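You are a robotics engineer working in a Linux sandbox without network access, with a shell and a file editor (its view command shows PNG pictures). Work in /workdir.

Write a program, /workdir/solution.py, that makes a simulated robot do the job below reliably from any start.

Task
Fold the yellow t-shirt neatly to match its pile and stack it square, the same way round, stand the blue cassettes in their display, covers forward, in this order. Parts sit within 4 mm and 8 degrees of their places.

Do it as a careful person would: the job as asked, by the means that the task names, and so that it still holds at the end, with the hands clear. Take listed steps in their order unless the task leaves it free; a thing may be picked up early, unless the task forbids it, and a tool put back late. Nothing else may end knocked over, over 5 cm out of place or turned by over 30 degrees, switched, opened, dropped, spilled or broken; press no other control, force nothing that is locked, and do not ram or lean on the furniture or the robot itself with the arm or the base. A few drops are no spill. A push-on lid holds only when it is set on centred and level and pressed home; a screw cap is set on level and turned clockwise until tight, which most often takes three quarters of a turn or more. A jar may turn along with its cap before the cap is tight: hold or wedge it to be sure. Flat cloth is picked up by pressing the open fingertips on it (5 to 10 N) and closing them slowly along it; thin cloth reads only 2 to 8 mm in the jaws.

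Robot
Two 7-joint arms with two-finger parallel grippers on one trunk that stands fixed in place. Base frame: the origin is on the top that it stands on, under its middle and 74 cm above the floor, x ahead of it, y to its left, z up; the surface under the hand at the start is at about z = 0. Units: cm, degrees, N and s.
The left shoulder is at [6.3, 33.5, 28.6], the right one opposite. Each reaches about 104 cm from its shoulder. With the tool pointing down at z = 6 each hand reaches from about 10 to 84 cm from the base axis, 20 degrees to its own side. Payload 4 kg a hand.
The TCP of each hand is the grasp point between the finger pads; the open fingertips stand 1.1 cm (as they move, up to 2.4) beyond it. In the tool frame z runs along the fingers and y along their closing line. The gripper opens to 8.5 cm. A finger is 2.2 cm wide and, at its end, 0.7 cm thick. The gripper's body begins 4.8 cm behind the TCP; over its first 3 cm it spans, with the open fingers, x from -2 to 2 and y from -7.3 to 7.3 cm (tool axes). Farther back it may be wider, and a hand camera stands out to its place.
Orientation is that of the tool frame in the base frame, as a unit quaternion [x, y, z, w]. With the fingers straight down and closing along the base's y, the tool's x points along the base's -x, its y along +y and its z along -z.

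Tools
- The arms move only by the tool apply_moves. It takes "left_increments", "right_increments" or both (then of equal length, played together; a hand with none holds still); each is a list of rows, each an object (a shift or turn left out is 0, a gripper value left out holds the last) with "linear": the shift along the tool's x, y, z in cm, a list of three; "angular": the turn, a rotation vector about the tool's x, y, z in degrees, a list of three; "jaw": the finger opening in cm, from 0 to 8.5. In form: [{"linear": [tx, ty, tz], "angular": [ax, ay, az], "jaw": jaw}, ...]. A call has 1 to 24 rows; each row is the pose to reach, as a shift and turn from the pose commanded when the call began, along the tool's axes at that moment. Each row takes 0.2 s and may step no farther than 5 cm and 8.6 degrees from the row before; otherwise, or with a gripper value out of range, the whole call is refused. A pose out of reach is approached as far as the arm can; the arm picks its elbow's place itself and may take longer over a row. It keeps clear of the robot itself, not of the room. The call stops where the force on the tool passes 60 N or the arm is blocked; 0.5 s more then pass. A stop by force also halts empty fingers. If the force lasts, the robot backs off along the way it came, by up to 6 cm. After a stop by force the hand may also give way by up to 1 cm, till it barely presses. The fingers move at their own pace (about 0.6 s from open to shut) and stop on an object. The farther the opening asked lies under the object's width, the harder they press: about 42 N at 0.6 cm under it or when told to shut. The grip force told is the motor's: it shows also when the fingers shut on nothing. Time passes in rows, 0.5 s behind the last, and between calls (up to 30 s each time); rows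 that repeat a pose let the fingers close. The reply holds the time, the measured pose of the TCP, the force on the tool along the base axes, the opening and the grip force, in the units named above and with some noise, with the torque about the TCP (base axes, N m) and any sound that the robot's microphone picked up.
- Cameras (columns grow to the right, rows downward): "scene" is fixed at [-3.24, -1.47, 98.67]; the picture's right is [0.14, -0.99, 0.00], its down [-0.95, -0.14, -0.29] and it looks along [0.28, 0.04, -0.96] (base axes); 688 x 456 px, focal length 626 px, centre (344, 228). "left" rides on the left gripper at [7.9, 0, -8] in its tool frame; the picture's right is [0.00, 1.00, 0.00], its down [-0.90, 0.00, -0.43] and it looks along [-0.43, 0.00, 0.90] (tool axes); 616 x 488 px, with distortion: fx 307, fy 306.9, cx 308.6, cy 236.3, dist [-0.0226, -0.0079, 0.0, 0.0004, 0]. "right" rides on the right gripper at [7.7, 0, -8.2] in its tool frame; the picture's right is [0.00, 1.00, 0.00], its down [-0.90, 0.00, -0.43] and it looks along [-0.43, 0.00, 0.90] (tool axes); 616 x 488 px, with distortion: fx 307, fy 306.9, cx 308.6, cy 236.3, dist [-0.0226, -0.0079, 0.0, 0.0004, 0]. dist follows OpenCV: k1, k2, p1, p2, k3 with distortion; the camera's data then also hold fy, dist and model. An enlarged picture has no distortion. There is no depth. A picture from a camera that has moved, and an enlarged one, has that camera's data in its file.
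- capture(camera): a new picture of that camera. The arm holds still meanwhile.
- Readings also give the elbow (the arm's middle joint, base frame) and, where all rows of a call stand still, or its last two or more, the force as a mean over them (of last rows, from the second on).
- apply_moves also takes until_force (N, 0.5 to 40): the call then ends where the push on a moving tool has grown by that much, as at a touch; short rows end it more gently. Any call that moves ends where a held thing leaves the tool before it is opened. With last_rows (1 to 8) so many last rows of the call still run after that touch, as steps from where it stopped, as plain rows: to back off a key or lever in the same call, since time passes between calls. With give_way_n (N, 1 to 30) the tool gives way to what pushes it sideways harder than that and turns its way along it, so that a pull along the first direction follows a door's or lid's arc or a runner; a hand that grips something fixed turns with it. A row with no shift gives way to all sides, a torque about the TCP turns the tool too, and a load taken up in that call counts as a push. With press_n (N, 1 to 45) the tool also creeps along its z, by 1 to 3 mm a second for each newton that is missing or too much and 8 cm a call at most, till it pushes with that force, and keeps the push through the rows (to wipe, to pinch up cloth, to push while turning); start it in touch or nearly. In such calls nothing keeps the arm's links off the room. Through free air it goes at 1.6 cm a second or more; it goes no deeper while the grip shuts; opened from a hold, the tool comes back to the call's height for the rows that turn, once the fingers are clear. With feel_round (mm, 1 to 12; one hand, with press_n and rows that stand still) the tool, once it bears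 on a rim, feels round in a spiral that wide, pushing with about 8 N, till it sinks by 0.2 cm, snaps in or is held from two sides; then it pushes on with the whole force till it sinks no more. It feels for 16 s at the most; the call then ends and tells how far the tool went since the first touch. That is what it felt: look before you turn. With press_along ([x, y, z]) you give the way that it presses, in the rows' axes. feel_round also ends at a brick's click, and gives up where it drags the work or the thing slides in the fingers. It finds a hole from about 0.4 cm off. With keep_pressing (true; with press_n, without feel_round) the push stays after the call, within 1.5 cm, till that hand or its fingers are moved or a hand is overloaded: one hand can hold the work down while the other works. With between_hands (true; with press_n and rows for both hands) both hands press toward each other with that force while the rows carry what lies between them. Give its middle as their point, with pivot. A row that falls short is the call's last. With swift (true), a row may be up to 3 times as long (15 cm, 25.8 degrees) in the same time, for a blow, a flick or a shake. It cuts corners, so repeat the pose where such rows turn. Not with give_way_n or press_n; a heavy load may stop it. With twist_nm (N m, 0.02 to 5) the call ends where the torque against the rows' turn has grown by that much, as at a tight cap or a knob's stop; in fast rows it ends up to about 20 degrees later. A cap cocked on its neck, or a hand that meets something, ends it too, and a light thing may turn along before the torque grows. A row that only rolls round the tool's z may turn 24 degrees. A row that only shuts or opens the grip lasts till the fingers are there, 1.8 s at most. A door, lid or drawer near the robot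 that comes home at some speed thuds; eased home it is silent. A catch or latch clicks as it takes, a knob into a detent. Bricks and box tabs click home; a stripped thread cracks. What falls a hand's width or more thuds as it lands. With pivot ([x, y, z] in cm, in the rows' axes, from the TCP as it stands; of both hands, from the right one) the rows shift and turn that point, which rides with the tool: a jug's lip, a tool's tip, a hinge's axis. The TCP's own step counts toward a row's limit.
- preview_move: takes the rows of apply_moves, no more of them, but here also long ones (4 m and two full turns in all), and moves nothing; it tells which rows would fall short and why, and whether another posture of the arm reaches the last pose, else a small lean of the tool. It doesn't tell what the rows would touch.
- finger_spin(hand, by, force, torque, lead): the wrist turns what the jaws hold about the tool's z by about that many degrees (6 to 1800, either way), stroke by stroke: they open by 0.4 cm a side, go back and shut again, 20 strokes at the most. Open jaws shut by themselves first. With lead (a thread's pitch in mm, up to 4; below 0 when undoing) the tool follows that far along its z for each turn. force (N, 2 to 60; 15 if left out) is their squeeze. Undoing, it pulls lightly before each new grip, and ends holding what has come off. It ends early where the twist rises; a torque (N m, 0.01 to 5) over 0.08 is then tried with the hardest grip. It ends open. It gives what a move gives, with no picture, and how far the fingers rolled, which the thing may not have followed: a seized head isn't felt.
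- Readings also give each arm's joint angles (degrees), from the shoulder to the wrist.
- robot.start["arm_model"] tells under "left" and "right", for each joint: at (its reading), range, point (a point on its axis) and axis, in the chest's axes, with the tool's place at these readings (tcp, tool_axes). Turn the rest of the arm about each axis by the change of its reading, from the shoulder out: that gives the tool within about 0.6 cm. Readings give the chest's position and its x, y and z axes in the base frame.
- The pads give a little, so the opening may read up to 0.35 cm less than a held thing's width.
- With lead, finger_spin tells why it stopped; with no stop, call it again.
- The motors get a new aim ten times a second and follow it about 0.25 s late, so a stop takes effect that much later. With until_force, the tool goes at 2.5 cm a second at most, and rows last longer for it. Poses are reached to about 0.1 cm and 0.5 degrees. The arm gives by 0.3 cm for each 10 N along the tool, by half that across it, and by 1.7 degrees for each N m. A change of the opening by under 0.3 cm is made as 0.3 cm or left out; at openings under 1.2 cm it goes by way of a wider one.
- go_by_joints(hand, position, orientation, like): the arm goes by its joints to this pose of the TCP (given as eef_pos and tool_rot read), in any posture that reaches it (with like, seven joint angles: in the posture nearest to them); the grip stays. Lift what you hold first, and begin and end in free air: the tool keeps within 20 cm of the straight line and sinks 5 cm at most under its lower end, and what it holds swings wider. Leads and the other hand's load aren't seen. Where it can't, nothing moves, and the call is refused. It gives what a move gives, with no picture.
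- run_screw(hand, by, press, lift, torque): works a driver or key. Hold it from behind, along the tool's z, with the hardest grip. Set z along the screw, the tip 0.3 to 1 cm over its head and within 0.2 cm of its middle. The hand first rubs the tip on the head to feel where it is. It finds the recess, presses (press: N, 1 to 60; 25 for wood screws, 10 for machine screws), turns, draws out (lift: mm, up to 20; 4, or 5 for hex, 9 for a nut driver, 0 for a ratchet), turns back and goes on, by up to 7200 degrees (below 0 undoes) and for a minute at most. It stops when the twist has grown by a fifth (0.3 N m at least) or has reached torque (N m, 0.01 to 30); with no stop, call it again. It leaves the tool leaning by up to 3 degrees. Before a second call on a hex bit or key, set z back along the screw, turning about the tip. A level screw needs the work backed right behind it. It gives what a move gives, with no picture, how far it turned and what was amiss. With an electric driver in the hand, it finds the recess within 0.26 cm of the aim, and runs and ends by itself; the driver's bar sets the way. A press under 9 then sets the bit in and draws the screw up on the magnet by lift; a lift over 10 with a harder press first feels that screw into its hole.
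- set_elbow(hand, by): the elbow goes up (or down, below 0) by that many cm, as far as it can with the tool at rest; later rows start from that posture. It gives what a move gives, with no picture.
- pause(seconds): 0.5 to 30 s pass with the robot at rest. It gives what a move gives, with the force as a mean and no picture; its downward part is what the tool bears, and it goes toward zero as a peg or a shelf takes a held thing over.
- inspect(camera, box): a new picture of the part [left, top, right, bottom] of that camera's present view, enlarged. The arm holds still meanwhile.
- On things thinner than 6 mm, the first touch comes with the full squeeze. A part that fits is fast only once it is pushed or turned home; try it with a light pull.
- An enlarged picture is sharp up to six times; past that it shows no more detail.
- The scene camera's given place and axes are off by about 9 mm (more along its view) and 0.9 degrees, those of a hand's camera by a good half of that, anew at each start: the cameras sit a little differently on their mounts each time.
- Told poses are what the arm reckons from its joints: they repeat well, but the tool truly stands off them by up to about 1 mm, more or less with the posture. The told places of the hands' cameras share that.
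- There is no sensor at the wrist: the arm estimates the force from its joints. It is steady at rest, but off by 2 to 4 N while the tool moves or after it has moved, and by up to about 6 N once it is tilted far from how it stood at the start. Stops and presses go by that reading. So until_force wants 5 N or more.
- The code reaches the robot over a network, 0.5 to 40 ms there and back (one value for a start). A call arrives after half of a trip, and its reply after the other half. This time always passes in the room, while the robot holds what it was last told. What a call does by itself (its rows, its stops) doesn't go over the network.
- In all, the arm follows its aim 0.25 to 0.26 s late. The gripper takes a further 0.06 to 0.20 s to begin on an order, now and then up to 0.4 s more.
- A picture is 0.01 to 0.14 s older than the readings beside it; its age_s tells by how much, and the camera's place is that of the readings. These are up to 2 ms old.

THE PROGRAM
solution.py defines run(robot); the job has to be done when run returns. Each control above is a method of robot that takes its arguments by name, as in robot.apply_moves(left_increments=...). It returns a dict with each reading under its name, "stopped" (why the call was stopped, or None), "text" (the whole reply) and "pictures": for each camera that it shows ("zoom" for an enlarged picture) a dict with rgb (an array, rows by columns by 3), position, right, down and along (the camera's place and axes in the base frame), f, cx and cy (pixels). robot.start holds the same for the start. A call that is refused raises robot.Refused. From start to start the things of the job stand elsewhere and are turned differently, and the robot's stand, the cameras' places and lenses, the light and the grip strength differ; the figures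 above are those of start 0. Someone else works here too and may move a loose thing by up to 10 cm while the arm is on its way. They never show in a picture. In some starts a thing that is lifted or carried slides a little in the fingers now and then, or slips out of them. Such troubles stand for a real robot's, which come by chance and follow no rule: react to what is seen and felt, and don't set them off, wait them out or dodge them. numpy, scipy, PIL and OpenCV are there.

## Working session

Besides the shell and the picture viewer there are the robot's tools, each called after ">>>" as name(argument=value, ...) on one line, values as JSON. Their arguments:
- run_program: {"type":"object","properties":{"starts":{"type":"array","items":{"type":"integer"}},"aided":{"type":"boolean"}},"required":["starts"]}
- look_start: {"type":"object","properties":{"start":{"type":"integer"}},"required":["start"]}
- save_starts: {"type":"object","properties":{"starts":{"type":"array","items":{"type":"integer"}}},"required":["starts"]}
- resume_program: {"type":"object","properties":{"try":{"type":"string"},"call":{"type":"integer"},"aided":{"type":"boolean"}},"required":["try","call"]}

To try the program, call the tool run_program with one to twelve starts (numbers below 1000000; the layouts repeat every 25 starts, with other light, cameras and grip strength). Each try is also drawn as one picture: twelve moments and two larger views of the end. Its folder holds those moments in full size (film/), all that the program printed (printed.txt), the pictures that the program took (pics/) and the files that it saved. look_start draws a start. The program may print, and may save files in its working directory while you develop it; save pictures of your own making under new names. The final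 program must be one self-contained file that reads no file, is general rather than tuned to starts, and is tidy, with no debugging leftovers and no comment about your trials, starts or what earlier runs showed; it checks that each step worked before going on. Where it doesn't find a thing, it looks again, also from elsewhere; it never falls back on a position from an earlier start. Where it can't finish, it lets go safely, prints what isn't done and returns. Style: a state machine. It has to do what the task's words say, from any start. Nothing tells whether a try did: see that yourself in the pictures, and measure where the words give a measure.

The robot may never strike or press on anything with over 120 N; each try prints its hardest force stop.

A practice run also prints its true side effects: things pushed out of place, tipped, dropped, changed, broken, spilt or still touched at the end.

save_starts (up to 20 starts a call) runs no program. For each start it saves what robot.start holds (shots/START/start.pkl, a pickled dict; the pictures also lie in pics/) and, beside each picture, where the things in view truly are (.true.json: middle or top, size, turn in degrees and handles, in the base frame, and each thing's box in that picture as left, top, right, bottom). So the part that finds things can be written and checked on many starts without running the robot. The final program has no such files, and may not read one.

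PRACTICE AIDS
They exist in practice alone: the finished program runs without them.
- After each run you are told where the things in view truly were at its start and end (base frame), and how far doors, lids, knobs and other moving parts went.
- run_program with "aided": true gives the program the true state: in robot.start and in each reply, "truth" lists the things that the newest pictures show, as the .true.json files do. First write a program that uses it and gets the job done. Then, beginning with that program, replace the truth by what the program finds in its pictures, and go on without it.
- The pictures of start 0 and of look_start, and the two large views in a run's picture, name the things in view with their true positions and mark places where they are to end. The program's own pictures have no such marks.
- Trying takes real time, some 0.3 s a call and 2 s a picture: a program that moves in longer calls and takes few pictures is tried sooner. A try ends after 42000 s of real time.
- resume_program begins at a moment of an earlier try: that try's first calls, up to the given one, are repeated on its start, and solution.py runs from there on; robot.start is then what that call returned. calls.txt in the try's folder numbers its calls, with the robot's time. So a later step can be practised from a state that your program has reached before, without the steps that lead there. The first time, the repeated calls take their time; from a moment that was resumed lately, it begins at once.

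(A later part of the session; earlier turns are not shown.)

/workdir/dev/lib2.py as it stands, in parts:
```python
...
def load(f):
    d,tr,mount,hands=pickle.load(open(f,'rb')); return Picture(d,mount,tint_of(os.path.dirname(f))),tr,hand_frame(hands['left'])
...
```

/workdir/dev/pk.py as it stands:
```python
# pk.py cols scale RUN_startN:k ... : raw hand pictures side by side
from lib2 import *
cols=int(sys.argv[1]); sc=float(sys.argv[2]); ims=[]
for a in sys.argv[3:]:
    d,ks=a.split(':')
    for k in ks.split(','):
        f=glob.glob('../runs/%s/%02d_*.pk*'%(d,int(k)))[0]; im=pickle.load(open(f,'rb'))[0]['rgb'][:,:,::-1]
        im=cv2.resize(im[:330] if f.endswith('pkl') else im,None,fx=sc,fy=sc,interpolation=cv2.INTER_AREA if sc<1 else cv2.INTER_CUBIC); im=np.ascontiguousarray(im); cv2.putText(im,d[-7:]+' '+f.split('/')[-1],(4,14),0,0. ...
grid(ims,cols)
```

View /workdir/dev/v.png

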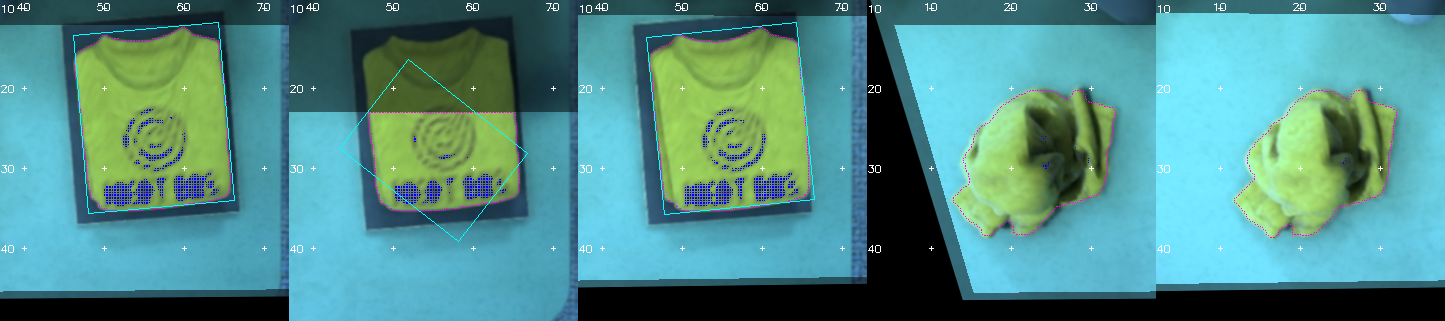

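```bash
cd /workdir/dev; for s in 51 61 71 54 55 58 59 62 69 60 56; do echo "== $s"; grep -E "^(pile|body|strip|stack|layers [24]|TROUBLE)" ../runs/024_start$s/log.txt | cut -c1-190; done; cat t35.py
```

```text
== 51
pile [ 42.55  53.13 166.16] [18.54 22.59  0.24]
body [ 19.11  24.17 -28.93] [14.86 22.37  3.03] 0.0
body [ 19.09  26.05 -23.1 ] [27.28 33.51  9.15] 0.0
body [ 8.38 10.98  8.94] [31.7  44.16  0.61] 48.32000000000001
layers 2 5 [0.32, 0.32]
strip [ 32.35  36.2  -88.21] [24.44 43.82  0.72  0.91  7.4 ] [24.8  -4.71] [[-12.8, -12.1, -12.2, -12.6, -13.1], [12.6, 12.1, 11.8, 18.9, 14.3]]
layers 2 5 [0.32, 0.32]
strip [ 30.3   36.39 -90.32] [16.94 43.82  1.34  0.83  1.44] [25.57 -0.34] [[-9.3, -8.8, -8.2, -8.1, -8.1], [9.7, 8.6, 7.8, 8.3, 9.3]]
layers 4 7 [0.65, 0.72]
stack [-11.5   11.4   -9.12  11.84] [0.31 2.58] -7.761140001159482 -0.5335783750759434
TROUBLE stopped in row 4 (left hand): the held thing left the tool; the commanded pose is now the measured one 
TROUBLE stopped in row 5 (left hand): the held thing left the tool; the commanded pose is now the measured one 
== 61
pile [  31.85   58.62 -176.73] [18.48 22.53  0.27]
body [ 20.29  25.86 -29.63] [14.41 21.66  3.29] 0.0
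body [ 19.17  24.93 -25.24] [27.98 35.12 19.67] 9.280000000000001
body [ 9.58 10.9  10.3 ] [31.57 44.01  0.12] 51.84000000000001
layers 2 5 [0.36, 0.41]
strip [ 33.09  37.05 -90.72] [24.51 44.18  0.1   0.35  7.27] [24.5  -3.39] [[-12.3, -12.1, -12.0, -12.1, -12.4], [12.2, 12.1, 12.2, 19.5, 14.2]]
layers 2 5 [0.36, 0.41]
strip [ 31.22  36.81 -91.91] [17.55 44.18  1.11  0.29  0.68] [24.36  0.18] [[-8.9, -8.8, -8.7, -8.2, -7.6], [9.3, 9.0, 8.5, 8.5, 9.3]]
layers 4 7 [0.65, 0.79]
stack [-11.09  11.89  -9.88  11.68] [0.64 2.46] -7.696016554463867 0.31377350543683385
== 71
pile [ 43.3   49.4  162.35] [18.55 22.53  0.24]
body [ 20.16  26.04 -29.94] [14.4  21.94  3.28] 0.0
body [ 18.8   23.41 -18.03] [27.39 33.41 17.64] 13.360000000000003
body [ 9.59 10.38  7.77] [31.66 44.02  0.2 ] 52.52000000000001
layers 2 5 [0.37, 0.4]
strip [ 33.56  36.38 -92.15] [24.69 43.93  0.41  0.61  8.54] [24.39 -3.27] [[-12.7, -12.3, -12.0, -11.8, -11.8], [12.4, 12.3, 12.3, 20.7, 13.3]]
layers 2 5 [0.37, 0.37]
strip [ 30.25  36.37 -90.48] [17.15 44.    1.15  0.19  1.  ] [24.56  0.36] [[-8.4, -8.7, -8.5, -8.0, -7.3], [9.6, 8.7, 7.9, 8.4, 9.1]]
layers 4 7 [0.59, 0.68]
stack [-11.42  11.6  -11.24  10.67] [0.31 1.96] -8.164077187582587 -0.06964882119808143
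== 54
pile [  37.38   56.78 -176.73] [18.47 22.39  0.3 ]
body [ 20.29  26.4  -31.62] [14.   22.08  3.05] 0.0
body [ 18.38  22.33 -16.21] [27.73 33.58  6.65] 6.480000000000001
body [ 9.61 11.48  8.31] [31.6  43.9   0.25] 51.08000000000001
layers 2 5 [0.41, 0.41]
strip [ 32.11  36.8  -88.57] [24.24 43.81  0.57  1.39  7.76] [24.2  -3.69] [[-12.6, -12.0, -12.1, -12.7, -13.3], [12.2, 12.0, 11.7, 19.7, 13.7]]
layers 2 5 [0.51, 0.49]
strip [ 30.05  36.77 -90.48] [17.15 44.01  0.74  0.47  0.71] [24.51  0.16] [[-9.0, -8.5, -8.5, -8.2, -7.9], [9.2, 8.5, 8.1, 8.4, 9.1]]
layers 4 7 [0.68, 0.76]
stack [-11.46  11.24  -9.81  10.7 ] [0.27 1.48] -8.27221969194802 4.936378478088438e-08
== 55
pile [  41.9    60.49 -156.37] [18.53 22.65  0.25]
body [ 20.02  26.18 -30.29] [14.21 21.98  3.22] 0.0
body [ 18.64  22.94 -14.19] [27.75 33.74  7.28] 11.120000000000003
body [10.16 10.57  8.94] [31.67 43.57  0.11] 49.60000000000001
layers 2 5 [0.45, 0.36]
strip [ 31.69  36.93 -87.85] [24.02 43.93  0.5   1.38  7.85] [24.21 -4.35] [[-12.4, -11.7, -11.9, -12.9, -13.1], [12.4, 11.9, 11.5, 19.1, 14.1]]
layers 2 5 [0.09, 0.39]
layers 2 5.8 [0.36, 0.39]
strip [ 30.25  36.8  -89.2 ] [16.5  44.14  0.58  0.08  0.75] [24.28 -0.88] [[-7.7, -8.2, -8.2, -7.7, -7.6], [8.5, 8.2, 7.8, 8.1, 8.6]]
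layers 4 7 [0.69, 0.72]
stack [-11.69  11.33 -10.02   9.97] [0.38 0.75] -7.025759398031001 -0.7787694309467357
== 58
pile [ 42.13  57.4  178.36] [18.47 22.4   0.24]
body [ 20.51  25.71 -29.09] [14.38 21.39  3.61] 0.0
body [ 18.79  23.56 -16.65] [28.3  33.14 12.06] 13.760000000000003
body [ 9.7  10.4   7.05] [31.43 43.94  0.15] 47.52000000000001
layers 2 5 [0.31, 0.37]
strip [ 33.04  36.18 -90.72] [24.02 43.79  0.75  1.14  7.57] [23.96 -4.16] [[-12.6, -11.9, -11.8, -12.4, -12.8], [12.4, 11.9, 11.4, 19.4, 13.4]]
layers 2 5 [0.31, 0.43]
strip [ 31.06  36.1  -91.27] [17.41 44.21  1.19  0.52  0.55] [24.25 -0.91] [[-9.2, -9.0, -8.6, -7.9, -7.4], [9.2, 8.8, 8.0, 8.3, 9.0]]
layers 4 7 [0.81, 0.71]
stack [-12.    10.93  -9.48  10.79] [0.72 1.61] -6.740106640134967 -0.782537804829232
== 59
pile [  35.58   59.36 -171.87] [18.49 22.54  0.3 ]
body [ 20.69  25.86 -29.73] [14.4  21.51  3.37] 0.08000000000000002
body [ 19.39  24.37 -17.42] [28.18 33.47  9.52] 14.760000000000003
body [ 9.8  10.57  9.04] [31.05 44.03  0.16] 54.28000000000001
layers 2 5 [0.36, 0.36]
strip [ 33.24  37.33 -88.93] [24.41 43.98  0.19  0.79  7.76] [24.37 -3.53] [[-12.3, -12.1, -12.1, -12.6, -12.8], [12.1, 12.1, 12.2, 20.0, 13.3]]
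layers 2 5 [0.36, 0.44]
strip [ 31.03  36.81 -89.52] [17.52 44.19  1.09  0.21  0.99] [24.39  0.37] [[-8.7, -8.9, -8.6, -8.1, -7.7], [9.7, 8.9, 8.4, 8.5, 8.9]]
layers 4 7 [0.63, 0.8]
stack [-11.68  10.63 -10.66  10.8 ] [0.42 1.58] -6.901413910488461 0.3392234616913091
== 62
pile [  39.71   60.64 -160.02] [18.49 22.6   0.25]
body [ 20.12  26.11 -29.73] [14.26 21.93  3.14] 0.04000000000000001
body [ 19.38  24.26 -16.2 ] [29.02 33.41  9.91] 26.920000000000005
body [10.33 10.97  7.68] [31.02 42.99  0.54] 54.48000000000001
layers 2 5 [0.35, 0.35]
strip [ 32.67  37.81 -88.18] [24.82 43.83  0.3   0.71  6.34] [23.93 -3.51] [[-12.6, -12.3, -12.2, -12.5, -13.1], [12.2, 12.4, 12.2, 18.7, 14.1]]
layers 2 5 [0.4, 0.35]
strip [ 31.16  37.86 -91.12] [17.27 43.96  0.88  0.26  0.81] [24.38  0.16] [[-8.7, -8.5, -8.5, -8.1, -7.8], [9.1, 8.7, 8.3, 8.7, 9.2]]
layers 4 7 [0.75, 0.68]
stack [-11.7   10.94 -10.18  10.83] [0.43 1.63] -6.783599802259667 0.2221329910677349
== 69
pile [  34.13   60.4  -168.53] [18.59 22.43  0.37]
body [ 20.59  26.69 -33.81] [13.64 22.06  2.59] 0.20000000000000004
body [ 19.16  23.26 -15.43] [28.15 33.07  3.28] 11.840000000000002
TROUBLE stopped in row 15 (left hand): the held thing left the tool; the commanded pose is now the measured one 
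body [21.18  5.42 45.07] [12.86 42.06  4.74] 0.12000000000000002
TROUBLE a hand does not hold the cloth 
body [16.92  2.36 56.69] [10.41 31.88  2.95] 0.0
body [ 16.52  37.53 -49.22] [10.06 38.3   5.03] 0.0
body [ 20.75  23.83 -16.04] [33.24 33.41 10.46] 0.0
body [8.82 9.55 9.57] [29.89 43.55  0.75] 44.20000000000001
layers 2 5 [0.48, 0.36]
strip [ 32.69  36.2  -88.21] [22.56 42.76  1.02  2.3   6.62] [25.57 -5.08] [[-11.8, -11.1, -11.4, -12.7, -13.5], [12.2, 11.1, 10.4, 17.5, 11.5]]
layers 2 5 [0.27, 0.44]
layers 2 5.8 [0.32, 0.44]
strip [ 33.81  36.02 -95.41] [15.63 43.56  1.91  0.59  1.86] [24.8  -0.66] [[-7.7, -7.5, -7.8, -8.2, -8.1], [9.5, 7.2, 6.7, 8.7, 9.6]]
layers 4 7 [0.67, 0.61]
stack [-12.31  10.47  -9.76  10.32] [1.09 1.05] -6.578102634766856 -1.4638869696855557
== 60
pile [ 44.77  55.39 173.29] [18.4  22.56  0.36]
body [ 19.31  24.41 -29.11] [14.86 22.49  3.09] 0.0
body [ 23.2   25.39 -15.42] [25.89 31.97 20.59] 0.04000000000000001
body [ 8.98 10.95  7.68] [31.65 44.16  0.41] 48.16000000000001
layers 2 5 [0.48, 0.36]
strip [ 33.4   37.   -88.93] [24.19 43.59  0.46  2.08  7.09] [25.   -4.74] [[-12.5, -11.8, -12.2, -13.2, -13.7], [12.1, 12.0, 11.4, 18.6, 13.1]]
layers 2 5 [0.36, 0.4]
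strip [ 31.53  36.7  -91.91] [17.93 43.7   0.68  0.53  0.86] [24.85 -0.03] [[-9.2, -8.9, -8.8, -8.9, -8.5], [9.4, 8.9, 8.8, 8.7, 9.5]]
layers 4 7 [0.64, 0.72]
stack [-11.74  10.79 -12.38  10.63] [0.57 3.23] -8.54999302315779 -0.5023898570759412
body [20.99  2.39 46.37] [12.56 38.76  3.29] 0.16000000000000003
body [ 13.47  31.12 -28.59] [14.85 36.78  4.11] 6.6400000000000015
body [ 14.79  31.64 -17.16] [19.61 39.42  3.52] 3.8000000000000007
body [ 17.64  38.33 -65.33] [ 9.32 43.07 20.93] 0.0
body [ 19.28  24.75 -20.54] [24.7  32.04 19.71] 0.08000000000000002
body [ 8.98 10.9   8.94] [30.91 44.27  0.56] 0.0
body [18.28 20.3  -1.92] [30.37 34.6   1.1 ] 0.0
== 56
pile [  38.15   57.64 -165.76] [18.46 22.49  0.31]
body [ 19.07  24.26 -28.73] [14.96 22.45  3.1 ] 0.0
body [ 23.57  27.37 -18.2 ] [22.93 31.44 18.76] 0.0
body [10.02 11.19 14.19] [30.94 41.41  0.25] 48.24000000000001
body [ 16.93  29.87 -28.84] [15.72 34.09  6.95] 0.0
TROUBLE stopped in row 8 (left hand): the held thing left the tool; the commanded pose is now the measured one 
body [17.85  8.42 37.83] [11.06 35.42  3.92] 19.960000000000004
body [ 17.3   34.34 -56.53] [14.76 36.97 16.15] 0.32000000000000006
TROUBLE a hand fell short of its goal 
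body [22.48  4.24 49.81] [10.53 35.74  4.18] 14.040000000000003
body [ 18.19  38.12 -68.06] [11.06 37.21 20.42] 11.800000000000002
body [ 18.49  25.48 -17.61] [29.65 32.9   4.88] 12.680000000000003
body [10.38 11.38  9.04] [31.16 43.04  0.27] 47.88000000000001
layers 2 5 [0.32, 0.32]
from lib2 import *
ims=[]
for a in sys.argv[1:]:
    d='../runs/'+a.replace(':','_start'); st=sorted(glob.glob(d+'/*survey_stack.pkl'))
    if not st: continue
    p,tr,h=load(st[-1]); P=[t for t in tr if 'folded' in t['name'] and t['centre'][2]>3]; c=[t for t in tr if 'kids' in t['name']][0]
    F=frame([*P[0]['centre'][:2],6.5],P[0]['yaw']-90); b=np.ascontiguousarray(p.view(p.rgb,F,(14,12),0.08)[:,:,::-1])
    px=lambda x,y:(int(round(150+y/0.08)),int(round(175+x/0.08)))
    cv2.rectangle(b,px(-11.45,-9.45),px(11.45,9.45),(255,0,0)); cv2.putText(b,f"{a} top {c['top_z']} z {c['centre'][2]}",(3,12),0,0.45,(255,255,255)); ims.append(b)
    print(a,c['top_z'],c['centre'][2],c.get('lies_open'))
print([ (t['name'],t['centre'][2],t.get('size')) for t in tr if 'folded' in t['name']])
grid(ims,4)
```

```bash
cd /workdir/dev; python3 t35.py 024:51 024:61 024:71 024:54 024:55 024:58 024:59 024:62 024:69 024:60
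```

```text
024:51 8.8 6.5 0.27
024:61 9.0 6.4 0.29
024:71 8.8 6.3 0.29
024:54 9.0 6.4 0.27
024:55 8.8 6.4 0.27
024:58 9.0 6.4 0.26
024:59 8.8 6.3 0.29
024:62 9.0 6.4 0.27
024:69 9.4 6.8 0.25
024:60 8.1 6.1 0.3
[('folded yellow t-shirt', 4.0, [18.9, 22.9, 2.1]), ('folded yellow t-shirt', 1.9, [18.9, 22.9, 2.1])]
```

View /workdir/dev/v.png

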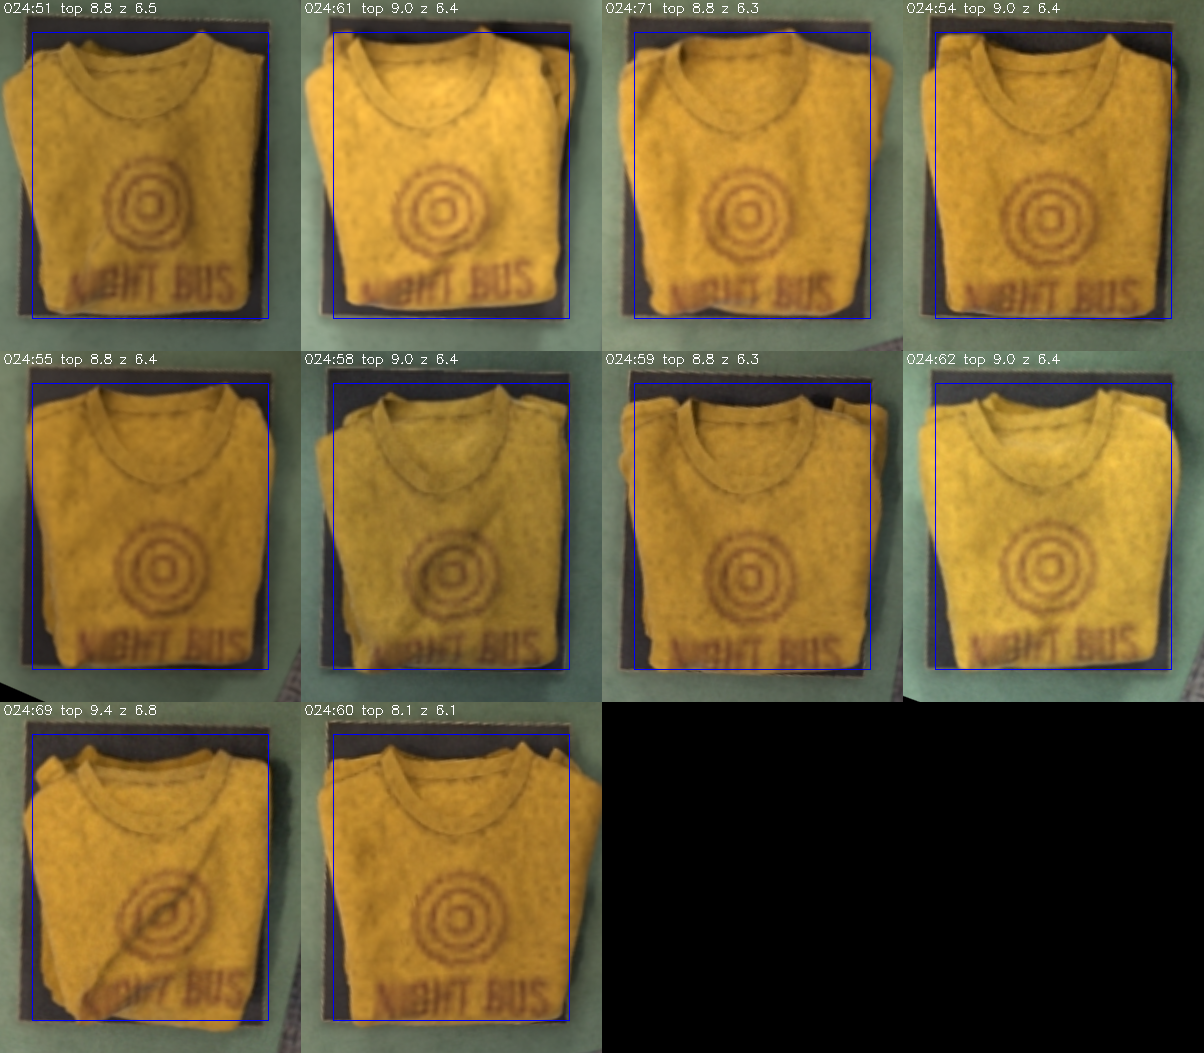

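```bash
cd /workdir/dev; python3 - <<'E'
import pickle
st=pickle.load(open('../shots/0/start.pkl','rb'))
for h in ('left','right'):
    m=st['arm_model'][h]; print(h,[ (j['at'],j['range']) for j in (m['joints'] if 'joints' in m else m)] if isinstance(m,(list,)) or 'joints' in m else m)
E
cat mock.py; cat t39.py; grep -n -A16 "STATE stack_shirt" ../runs/024_start61/log.txt | cut -c1-230; grep -n "" ../runs/024_start61/calls.txt | sed -n 50,80p | cut -c1-120
```

```text
left {'at': [28.06, 26.93, -15.68, 62.5, 7.06, 91.43, 138.07], 'range': [[-175.0, 175.0], [-126.0, 126.0], [-175.0, 175.0], [2.0, 145.0], [-175.0, 175.0], [-117.0, 117.0], [-175.0, 175.0]], 'point': [[6.0, 33.0, -12.83], [6.25, 33.47, 0.0], [14.96, 29.56, 18.76], [22.94, 24.61, 37.6], [38.02, 10.21, 38.19], [45.89, 3.12, 38.46], [45.88, 3.11, 21.71]], 'axis': [[0.0, 0.0, -1.0], [0.4704, 0.8825, 0.0], [0.3996, -0.213, 0.8916], [0.6655, 0.7363, -0.1224], [0.7437, -0.668, 0.0249], [0.6682, 0.7439, 0.0004], [0.0003, 0.0003, -1.0]], 'slides': [False, False, False, False, False, False, False], 'tcp': [45.88, 3.12, 7.51], 'tool_axes': [[-1.0, 0.0, -0.0003], [0.0, 1.0, 0.0003], [0.0003, 0.0003, -1.0]]}
right {'at': [120.56, -31.88, 73.89, 101.75, 30.49, 88.31, 129.66], 'range': [[-175.0, 175.0], [-126.0, 126.0], [-175.0, 175.0], [2.0, 145.0], [-175.0, 175.0], [-117.0, 117.0], [-175.0, 175.0]], 'point': [[6.0, -33.0, -12.83], [6.46, -32.73, 0.0], [12.66, -41.97, 17.87], [17.89, -51.18, 36.06], [30.77, -34.78, 35.77], [37.52, -26.62, 35.45], [37.5, -26.6, 18.71]], 'axis': [[0.0, 0.0, 1.0], [-0.8611, -0.5085, 0.0], [-0.2685, 0.4547, -0.8492], [-0.6538, 0.5614, 0.5074], [-0.6379, -0.7696, 0.0295], [-0.7699, 0.6382, 0.0002], [0.0001, -0.0001, 1.0]], 'slides': [False, False, False, False, False, False, False], 'tcp': [37.5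, -26.6, 4.5], 'tool_axes': [[-1.0, -0.0001, 0.0001], [-0.0001, 1.0, 0.0001], [-0.0001, 0.0001, -1.0]]}
"""Kinematic stand-in for the robot: follows rows by IK, reports joint limits and clearances."""
import sys; sys.path.insert(0,'/workdir/dev')
import numpy as np, pickle
from scipy.spatial.transform import Rotation as Rot
from kin import Arm
def seg(a,b,r,n=8): return [(a+(b-a)*k/(n-1),r) for k in range(n)]
class Mock:
    class Refused(Exception): pass
    def __init__(s,start=0,verbose=True):
        s.start=pickle.load(open(f'/workdir/shots/{start}/start.pkl','rb'))
        s.arm={h:Arm(h,s.start) for h in('left','right')}; s.q={h:a.at.copy() for h,a in s.arm.items()}
        s.cmd={h:s.arm[h].fk(s.q[h])[:2] for h in s.arm}; s.jaw={h:8.5 for h in s.arm}; s.t=0; s.verbose=verbose; s.n=0; s.bad=[]
    def parts(s,h):
        p,R,P,A=s.arm[h].fk(s.q[h]); T=lambda x,y,z:p+R@np.array([x,y,z]); w=1.5+s.jaw[h]*0.55
        d={'base':seg(P[1]*[1,1,0],P[1],4.7),'upper':seg(P[1],P[3],4.6,12),'fore':seg(P[3],P[5],4.3,10),'wrist':seg(P[5],T(0,0,-11),4.2),
           'vision':seg(T(6,-3,-17),T(6,3,-17),2.5,3),'cam':seg(T(8.3,-1,-9.5),T(8.3,1,-9.5),2.6,2),
           'body':seg(T(0,-w,-6),T(0,w,-6),2.0,4),'fing':seg(T(0,-s.jaw[h]/2-.4,1),T(0,-s.jaw[h]/2-.8,-4),1,3)+seg(T(0,s.jaw[h]/2+.4,1),T(0,s.jaw[h]/2+.8,-4),1,3)}
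        return {k:(np.array([c for c,_ in v]),v[0][1]) for k,v in d.items()}
    def clear(s):
        L,R=s.parts('left'),s.parts('right'); out=[]
        D=lambda a,b:np.linalg.norm(a[0][:,None]-b[0][None],axis=2).min()-a[1]-b[1]
        for a in L:
            for b in R: out.append((D(L[a],R[b]),'L.%s-R.%s'%(a,b)))
        pole=(np.array([[-7,0,z] for z in range(0,80,3)],float),3.0); foot=(np.array([[x,0,z] for x in(-4,0,1) for z in(2,6,9)],float),5.0)
        for n,X in(('L',L),('R',R)):
            for a in('wrist','vision','cam','body','fing'):
                out+=[(D(X[a],X['base']),f'{n}.{a}-base'),(D(X[a],X['upper']),f'{n}.{a}-upper'),(D(X[a],foot),f'{n}.{a}-post')]
                if a!='fing':
                    out.append(((X[a][0][:,2].min()-X[a][1])+(0 if X[a][0][:,0].min()<53 else 50),f'{n}.{a}-table'))
            for a in X: out.append((D(X[a],pole),f'{n}.{a}-pole'))
            if getattr(s,'boxes',None):
                for a in('vision','cam','body','fing'):
                    for nm,(lo,hi) in s.boxes.items():
                        out.append((np.linalg.norm(X[a][0]-np.clip(X[a][0],lo,hi),axis=1).min()-X[a][1],f'{n}.{a}-{nm}'))
        return min(out)
    def reply(s):
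        r={'t':round(s.t,1),'stopped':None,'text':'','pictures':{}}
        for h in s.arm:
            p,R=s.cmd[h]; r[h+'_eef_pos']=p.tolist(); r[h+'_tool_rot']=Rot.from_matrix(R).as_quat().tolist(); r[h+'_ft_force']=[0,0,0]
            r[h+'_grip_width']=max(s.jaw[h],0.4); r[h+'_finger_force']=0; r[h+'_joint angles']=s.q[h].round().tolist()
        return r
    def apply_moves(s,left_increments=None,right_increments=None,**kw):
        rows={h:v for h,v in(('left',left_increments),('right',right_increments)) if v}; c0=dict(s.cmd); n=len(next(iter(rows.values()))); s.n+=1
        assert n<=24 and all(len(v)==n for v in rows.values())
        worst=(99,''); err=(0,'')
        for i in range(n):
            for h,v in rows.items():
                p0,R0=c0[h]; p=p0+R0@np.array(v[i]['linear']); R=R0@Rot.from_rotvec(v[i]['angular'],degrees=True).as_matrix()
                st=np.linalg.norm(p-s.cmd[h][0]); tu=np.degrees(Rot.from_matrix(R@s.cmd[h][1].T).magnitude())
                if not kw.get('swift') and (st>5 or tu>8.6): raise s.Refused(f'{h} row {i} step {st} turn {tu}')
                s.cmd[h]=(p,R); s.jaw[h]=v[i].get('jaw',s.jaw[h]); s.q[h],e=s.arm[h].ik(p,R,s.q[h]); err=max(err,(e,h))
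            worst=min(worst,s.clear())
        s.t+=0.2*n+0.5
        if worst[0]<1.5 or err[0]>0.1: s.bad.append((s.n,worst,err))
        if s.verbose: print('  call %d t %.1f rows %d clear %.1f %s'%(s.n,s.t,n,*worst),'IK ERR %.1f %s'%err if err[0]>0.1 else '',*[f'{h[0]}{s.cmd[h][0].round().astype(int).tolist()} q{s.q[h].round().astype(int).tolist()}' for h in rows])
        return s.reply()
    def go_by_joints(s,hand,position,orientation,like):
        R=Rot.from_quat(orientation).as_matrix(); s.q[hand],e=s.arm[hand].ik(position,R,like,200); s.cmd[hand]=(np.array(position),R); s.t+=5
        if s.verbose: print('  joints',hand,s.q[hand].round(),round(e,2))
        return s.reply()
    def capture(s,camera):
        r=s.reply(); r['pictures']={camera:dict(s.start['pictures'][camera])}; return r
    def pause(s,seconds): s.t+=seconds; r=s.reply(); return r
exec(open('t22.py').read().split("if __name__")[0])
def mk():
    m,J=job(); J.stand=frame([23,-20,0]); J.filled=[0,1,2]; J.square_up()
    m.boxes={'stand':(np.array([14.6,-26.4,0]),np.array([27,-13.6,11.7])),'front':(np.array([27,-26.4,0]),np.array([30.2,-13.6,8.5]))}
    def touch(goal,force=6,step=.5):
        J.reach(goal if J.at()[2]-goal[2]<10 else up(goal,1)); return np.allclose(goal[:2],J.last[:2],atol=.01) and not J.arms.width(J.worker)>8.4 and J.hold
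    _j=J.jaw; J.hold=False
    def jaw(o):
        J.hold=o in(6.5,1.2); return _j(o)+0.5
    _t=J.travel
    def travel(g,*a,**k): J.last=g; _t(g,*a,**k)
    J.touch,J.jaw,J.travel=touch,jaw,travel; return m,J
def looks(J): [J.look((*J.place,3),30,c,s) for c,s in FALLEN_VIEWS]
for half,x,y,yaw,roll in ((FLAT,40,-24,0,0),(FLAT,40,-31,180,-10),(FLAT,40,-15,0,-23),(FLAT,40,-20,90,0),(FLAT,35.2,-20,90,0),(FLAT,45,-33,50,0),(FLAT,25,-35,0,0),(FLAT,22,-5,-100,0),(FLAT,38,8,-90,0),(ON_END,40,-20,170,0),(ON_EDGE,40,-20,0,0),(FLAT,44,-4,-130,0)):
    m,J=mk(); J.fallen=Fallen(frame([x,y,half[2]+.9],yaw,0,roll),half); J.place=np.array([x,y],float); looks(J); rep('  views',m)
    n=J.fetch_fallen(); print(half,x,y,yaw,n.__name__,end=' '); rep('',m); print()
    if n==J.drag_cassette: J.hold=True; n(); rep('  drag',m)
    looks(J); rep('  views2',m)
for half in FLAT,ON_END,ON_EDGE:
    m,J=mk(); J.place=TIPPING[:2,3]; looks(J); m.verbose=True; J.fallen=Fallen(TIPPING@frame([0,0,half[2]]),half); J.tip_fallen(); m.verbose=False; looks(J); rep('tip',m)
97:STATE stack_shirt
98-  . t 178.1 real 2997 l [14.3, 58.2, 40.2, -0.2, 8.0, -0.1] w8.52 e[-8, 32, 68]  
99-  pic 22_stack_shirt
100-  . t 182.4 real 3018 l [23.6, 15.1, 1.2, -2.2, -1.9, 0.0] w7.01 e[25, 23, 65] r [37.3, 14.6, 1.2, -1.6, -17.0, 0.7] w7.01 e[37, -12, 47]  
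101-  . t 192.2 real 3432 l [23.7, 15.1, 0.4, -2.4, -1.6, -0.1] w0.65 e[25, 22, 65] r [37.0, 14.7, 0.6, -1.6, -16.8, 0.9] w0.84 e[37, -12, 47]  
102-  . t 193.1 real 3475 l [23.6, 15.1, 1.0, -1.8, -2.1, -0.1] w0.65 e[25, 23, 65] r [37.2, 14.5, 0.8, -2.2, -17.4, 0.7] w0.79 e[38, -12, 47]  
103-layers 4 7 [0.65, 0.79]
104-  . t 198.8 real 3711 l [6.8, 63.9, 28.9, -86.6, -26.9, -1.6] w0.6 e[10, 38, 70] r [7.5, 50.3, 28.8, -86.7, -27.8, 35.1] w0.77 e[20, 1, 50]  
105-  . t 204.1 real 3906 l [31.8, 65.4, 13.9, -86.5, 13.2, 0.6] w2.52 e[11, 47, 68] r [32.6, 51.8, 14.2, -86.6, 14.5, 31.2] w2.45 e[18, 4, 44]  
106-STATE survey_stack
107-  . t 209.6 real 3921 l [32.8, 44.6, 34.0, -43.4, 0.1, 0.2] w4.01 e[4, 32, 71] r [30.1, -20.0, 24.0, 60.0, 0.1, -0.1] w4.03 e[16, -46, 67]  
108-  . t 212.0 real 3928 l [14.2, 57.9, 42.6, -0.1, 7.8, 0.3] w8.47 e[3, 27, 70]  
109-  pic 24_survey_stack
110-stack [-11.09  11.89  -9.88  11.68] [0.64 2.46] -7.696016554463867 0.31377350543683385
111-STATE survey_cassettes
112-  . t 225.9 real 3980 l [27.6, -14.0, 28.5, -90.4, -0.2, -7.8] w8.47 e[18, 20, 67]  
113-  pic 25_survey_cassettes
50:50 123.6 s apply_moves
51:51 126.9 s apply_moves
52:52 129.4 s apply_moves
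53:53 129.4 s capture
54:54 130.6 s apply_moves
55:55 130.6 s capture
56:56 136.3 s apply_moves
57:57 140.8 s apply_moves
58:58 141.7 s apply_moves
59:59 147.3 s apply_moves
60:60 147.3 s capture
61:61 151.6 s apply_moves
62:62 154.9 s apply_moves
63:63 156.7 s apply_moves
64:64 156.7 s capture
65:65 160.5 s apply_moves
66:66 164.9 s apply_moves
67:67 165.8 s apply_moves
68:68 170.7 s apply_moves
69:69 173.0 s apply_moves
70:70 174.8 s apply_moves
71:71 174.8 s capture
72:72 178.1 s apply_moves
73:73 178.1 s capture
74:74 182.4 s apply_moves
75:75 192.2 s apply_moves
76:76 193.1 s apply_moves
77:77 198.8 s apply_moves
78:78 198.8 s capture
79:79 204.1 s apply_moves
80:80 209.6 s apply_moves
```

```bash
cd /workdir/dev; python3 pk.py 3 0.9 $(for s in 61 71 55 60 51 54; do f=$(ls ../runs/024_start$s/*stack_shirt_scene.pk | head -1); b=$(basename $f); echo 024_start$s:${b%%_*}; done)
```

```text
(no output)
```

View /workdir/dev/v.png

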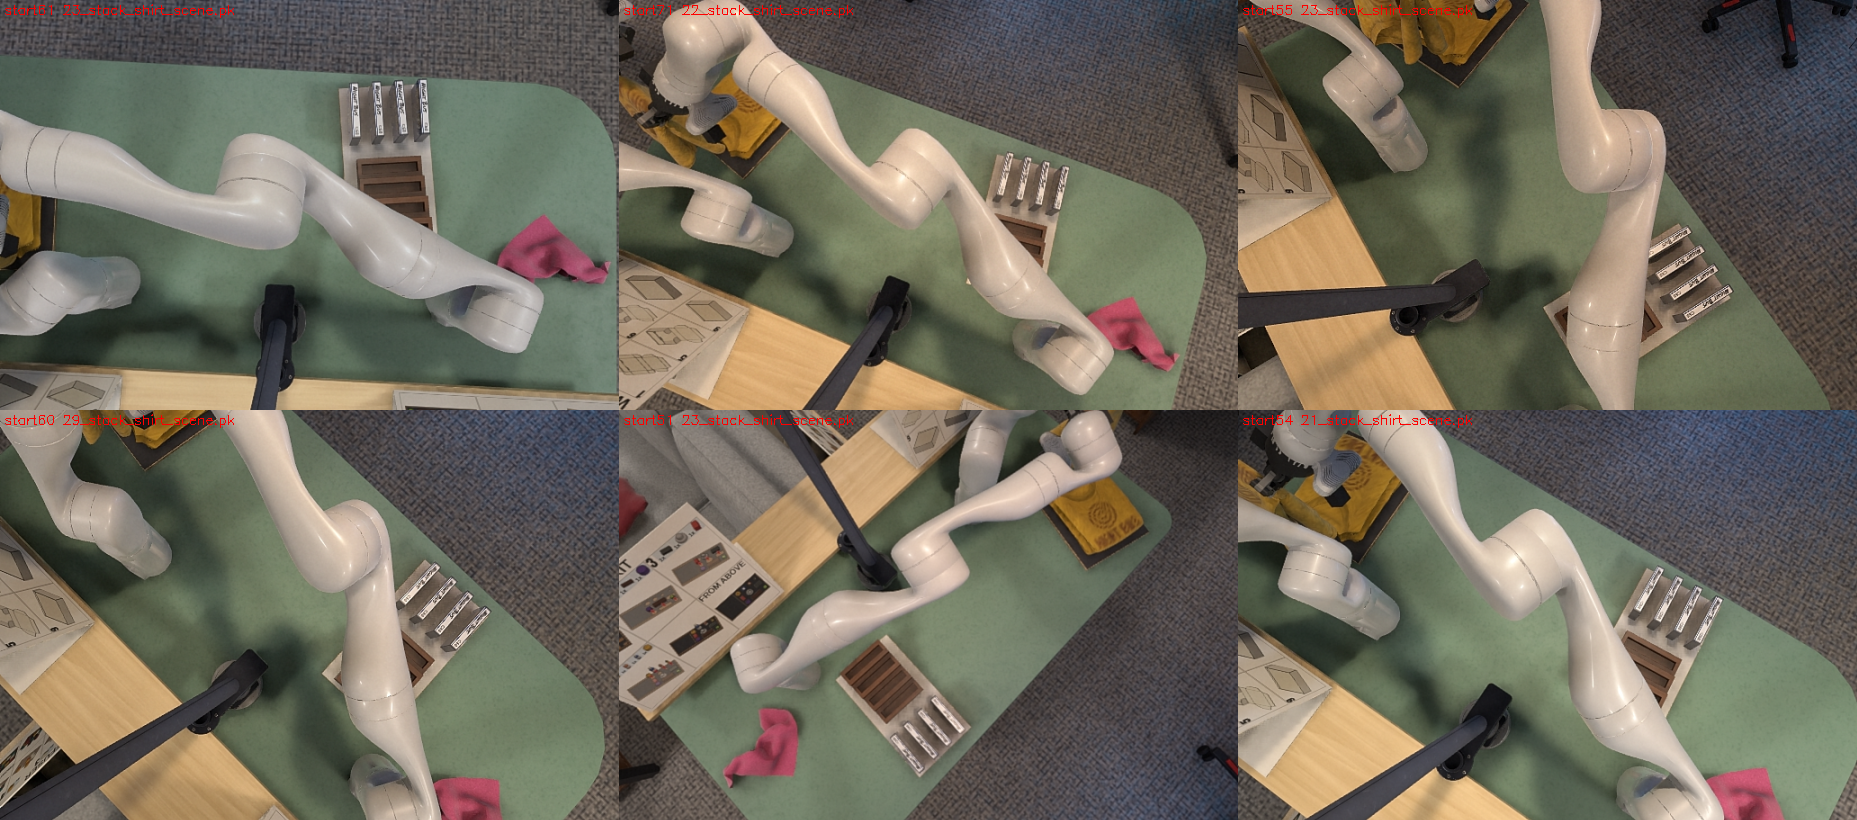

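```bash
cd /workdir/dev; for s in 51 61 71 54 55 58 59 62 69 60; do echo "== $s"; grep -A12 "STATE stack_shirt" ../runs/024_start$s/log.txt | grep -E " l \[.* r \[" | sed -n '3,5p' | sed -E 's/ e\[[^]]*\]//g; s/  \. t [0-9.]* real [0-9]*//' | cut -c1-130; done; ls ../runs/024_start58/film; python3 - <<'E'
import cv2,numpy as np
print(cv2.imread('/workdir/runs/024_start58/film.png').shape)
E
```

```text
== 51
 l [23.6, 14.7, 0.8, -0.6, -2.3, 0.2] w0.65 r [36.6, 14.6, 0.9, -0.7, -16.9, -0.1] w0.72  
 l [20.2, 65.3, 29.2, -104.0, -26.2, 6.5] w0.65 r [17.2, 52.7, 28.9, -103.8, -19.2, 41.7] w0.65  
 l [44.6, 59.3, 14.5, -104.0, 21.6, -5.1] w2.52 r [41.5, 46.7, 14.2, -104.0, 29.8, 22.3] w2.52  
== 61
 l [23.6, 15.1, 1.0, -1.8, -2.1, -0.1] w0.65 r [37.2, 14.5, 0.8, -2.2, -17.4, 0.7] w0.79  
 l [6.8, 63.9, 28.9, -86.6, -26.9, -1.6] w0.6 r [7.5, 50.3, 28.8, -86.7, -27.8, 35.1] w0.77  
 l [31.8, 65.4, 13.9, -86.5, 13.2, 0.6] w2.52 r [32.6, 51.8, 14.2, -86.6, 14.5, 31.2] w2.45  
== 71
 l [23.5, 14.7, 1.0, -0.3, -1.9, -0.2] w0.59 r [36.5, 14.3, 0.7, -0.7, -17.2, -0.2] w0.68  
 l [22.1, 63.1, 29.0, -107.6, -26.0, 8.5] w0.47 r [18.0, 50.6, 28.8, -107.5, -17.4, 38.1] w0.65  
 l [45.9, 55.5, 14.0, -107.6, 20.5, -6.7] w2.45 r [42.0, 42.9, 14.1, -107.7, 28.3, 16.0] w2.51  
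== 54
 l [23.3, 15.0, 0.9, -0.9, -3.2, 0.4] w0.68 r [36.3, 14.7, 0.7, -0.5, -17.2, 0.2] w0.76  
 l [12.9, 61.8, 28.8, -86.8, -27.1, -1.2] w0.65 r [13.1, 48.9, 28.7, -86.5, -26.9, 34.8] w0.73  
 l [37.5, 63.3, 14.4, -86.8, 23.0, 1.5] w2.51 r [38.3, 50.2, 14.1, -86.6, 23.7, 28.5] w2.48  
== 55
 l [24.1, 14.8, 1.0, 0.6, -0.9, 0.1] w0.69 r [36.9, 14.8, 0.9, 0.8, -16.9, -0.3] w0.72  
 l [16.7, 56.5, 28.9, -66.3, -24.7, -11.1] w0.63 r [22.1, 44.9, 29.0, -66.9, -28.5, 35.0] w0.69  
 l [39.7, 66.6, 14.1, -66.0, 27.3, 12.3] w2.55 r [45.1, 54.6, 13.8, -67.0, 23.5, 43.0] w2.49  
== 58
 l [23.7, 14.3, 0.8, -1.3, -0.5, -0.2] w0.81 r [37.2, 13.6, 0.6, -1.3, -17.3, -0.3] w0.71  
 l [17.9, 64.8, 29.1, -91.6, -27.0, 0.9] w0.81 r [17.8, 51.5, 29.0, -91.9, -23.7, 41.6] w0.68  
 l [43.1, 64.1, 14.5, -91.7, 28.8, -0.7] w2.48 r [42.8, 50.6, 14.2, -92.0, 32.5, 29.1] w2.48  
== 59
 l [24.4, 14.8, 1.0, 0.6, -0.2, 0.1] w0.63 r [37.9, 14.6, 0.7, 0.6, -16.9, -0.2] w0.8  
 l [10.4, 62.5, 29.1, -81.7, -27.0, -3.3] w0.63 r [12.4, 49.4, 28.8, -82.0, -28.3, 35.6] w0.76  
 l [35.2, 66.3, 14.3, -81.9, 22.3, 3.5] w2.52 r [37.2, 52.9, 14.0, -81.8, 22.5, 33.3] w2.48  
== 62
 l [24.0, 16.2, 1.0, -1.1, -3.0, 0.0] w0.75 r [37.3, 15.8, 0.8, -1.2, -16.9, 0.2] w0.68  
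 l [14.4, 58.5, 28.8, -69.8, -25.6, -9.5] w0.75 r [18.9, 46.1, 28.8, -69.9, -29.1, 34.1] w0.65  
 l [37.9, 67.1, 14.0, -70.0, 28.1, 10.4] w2.55 r [42.5, 54.7, 14.1, -69.7, 24.1, 39.9] w2.52  
== 69
 l [25.4, 15.4, 1.0, -5.5, -0.6, 0.0] w0.67 r [38.1, 14.1, 0.8, -5.6, -16.8, 1.7] w0.61  
 l [9.2, 62.1, 29.1, -79.1, -27.1, -4.9] w0.63 r [11.3, 49.6, 28.9, -79.1, -29.5, 35.3] w0.48  
 l [33.8, 66.7, 14.2, -79.5, 21.2, 4.2] w2.52 r [35.9, 54.4, 14.3, -78.8, 20.8, 36.3] w2.48  
== 60
 l [23.8, 15.5, 1.0, -2.2, -2.2, 0.2] w0.64 r [37.7, 14.9, 0.7, -1.9, -16.9, 0.5] w0.72  
 l [21.2, 65.2, 28.7, -96.4, -26.8, 2.6] w0.64 r [19.6, 51.5, 28.8, -97.0, -21.1, 41.4] w0.68  
 l [46.1, 62.3, 14.0, -96.5, 29.7, -3.7] w2.52 r [44.5, 48.5, 14.2, -96.7, 35.5, 25.6] w2.48  
00_0s.png
01_21s.png
02_48s.png
03_69s.png
04_90s.png
05_112s.png
06_135s.png
07_160s.png
08_196s.png
09_229s.png
10_290s.png
11_327s.png
(1000, 1280, 3)
```

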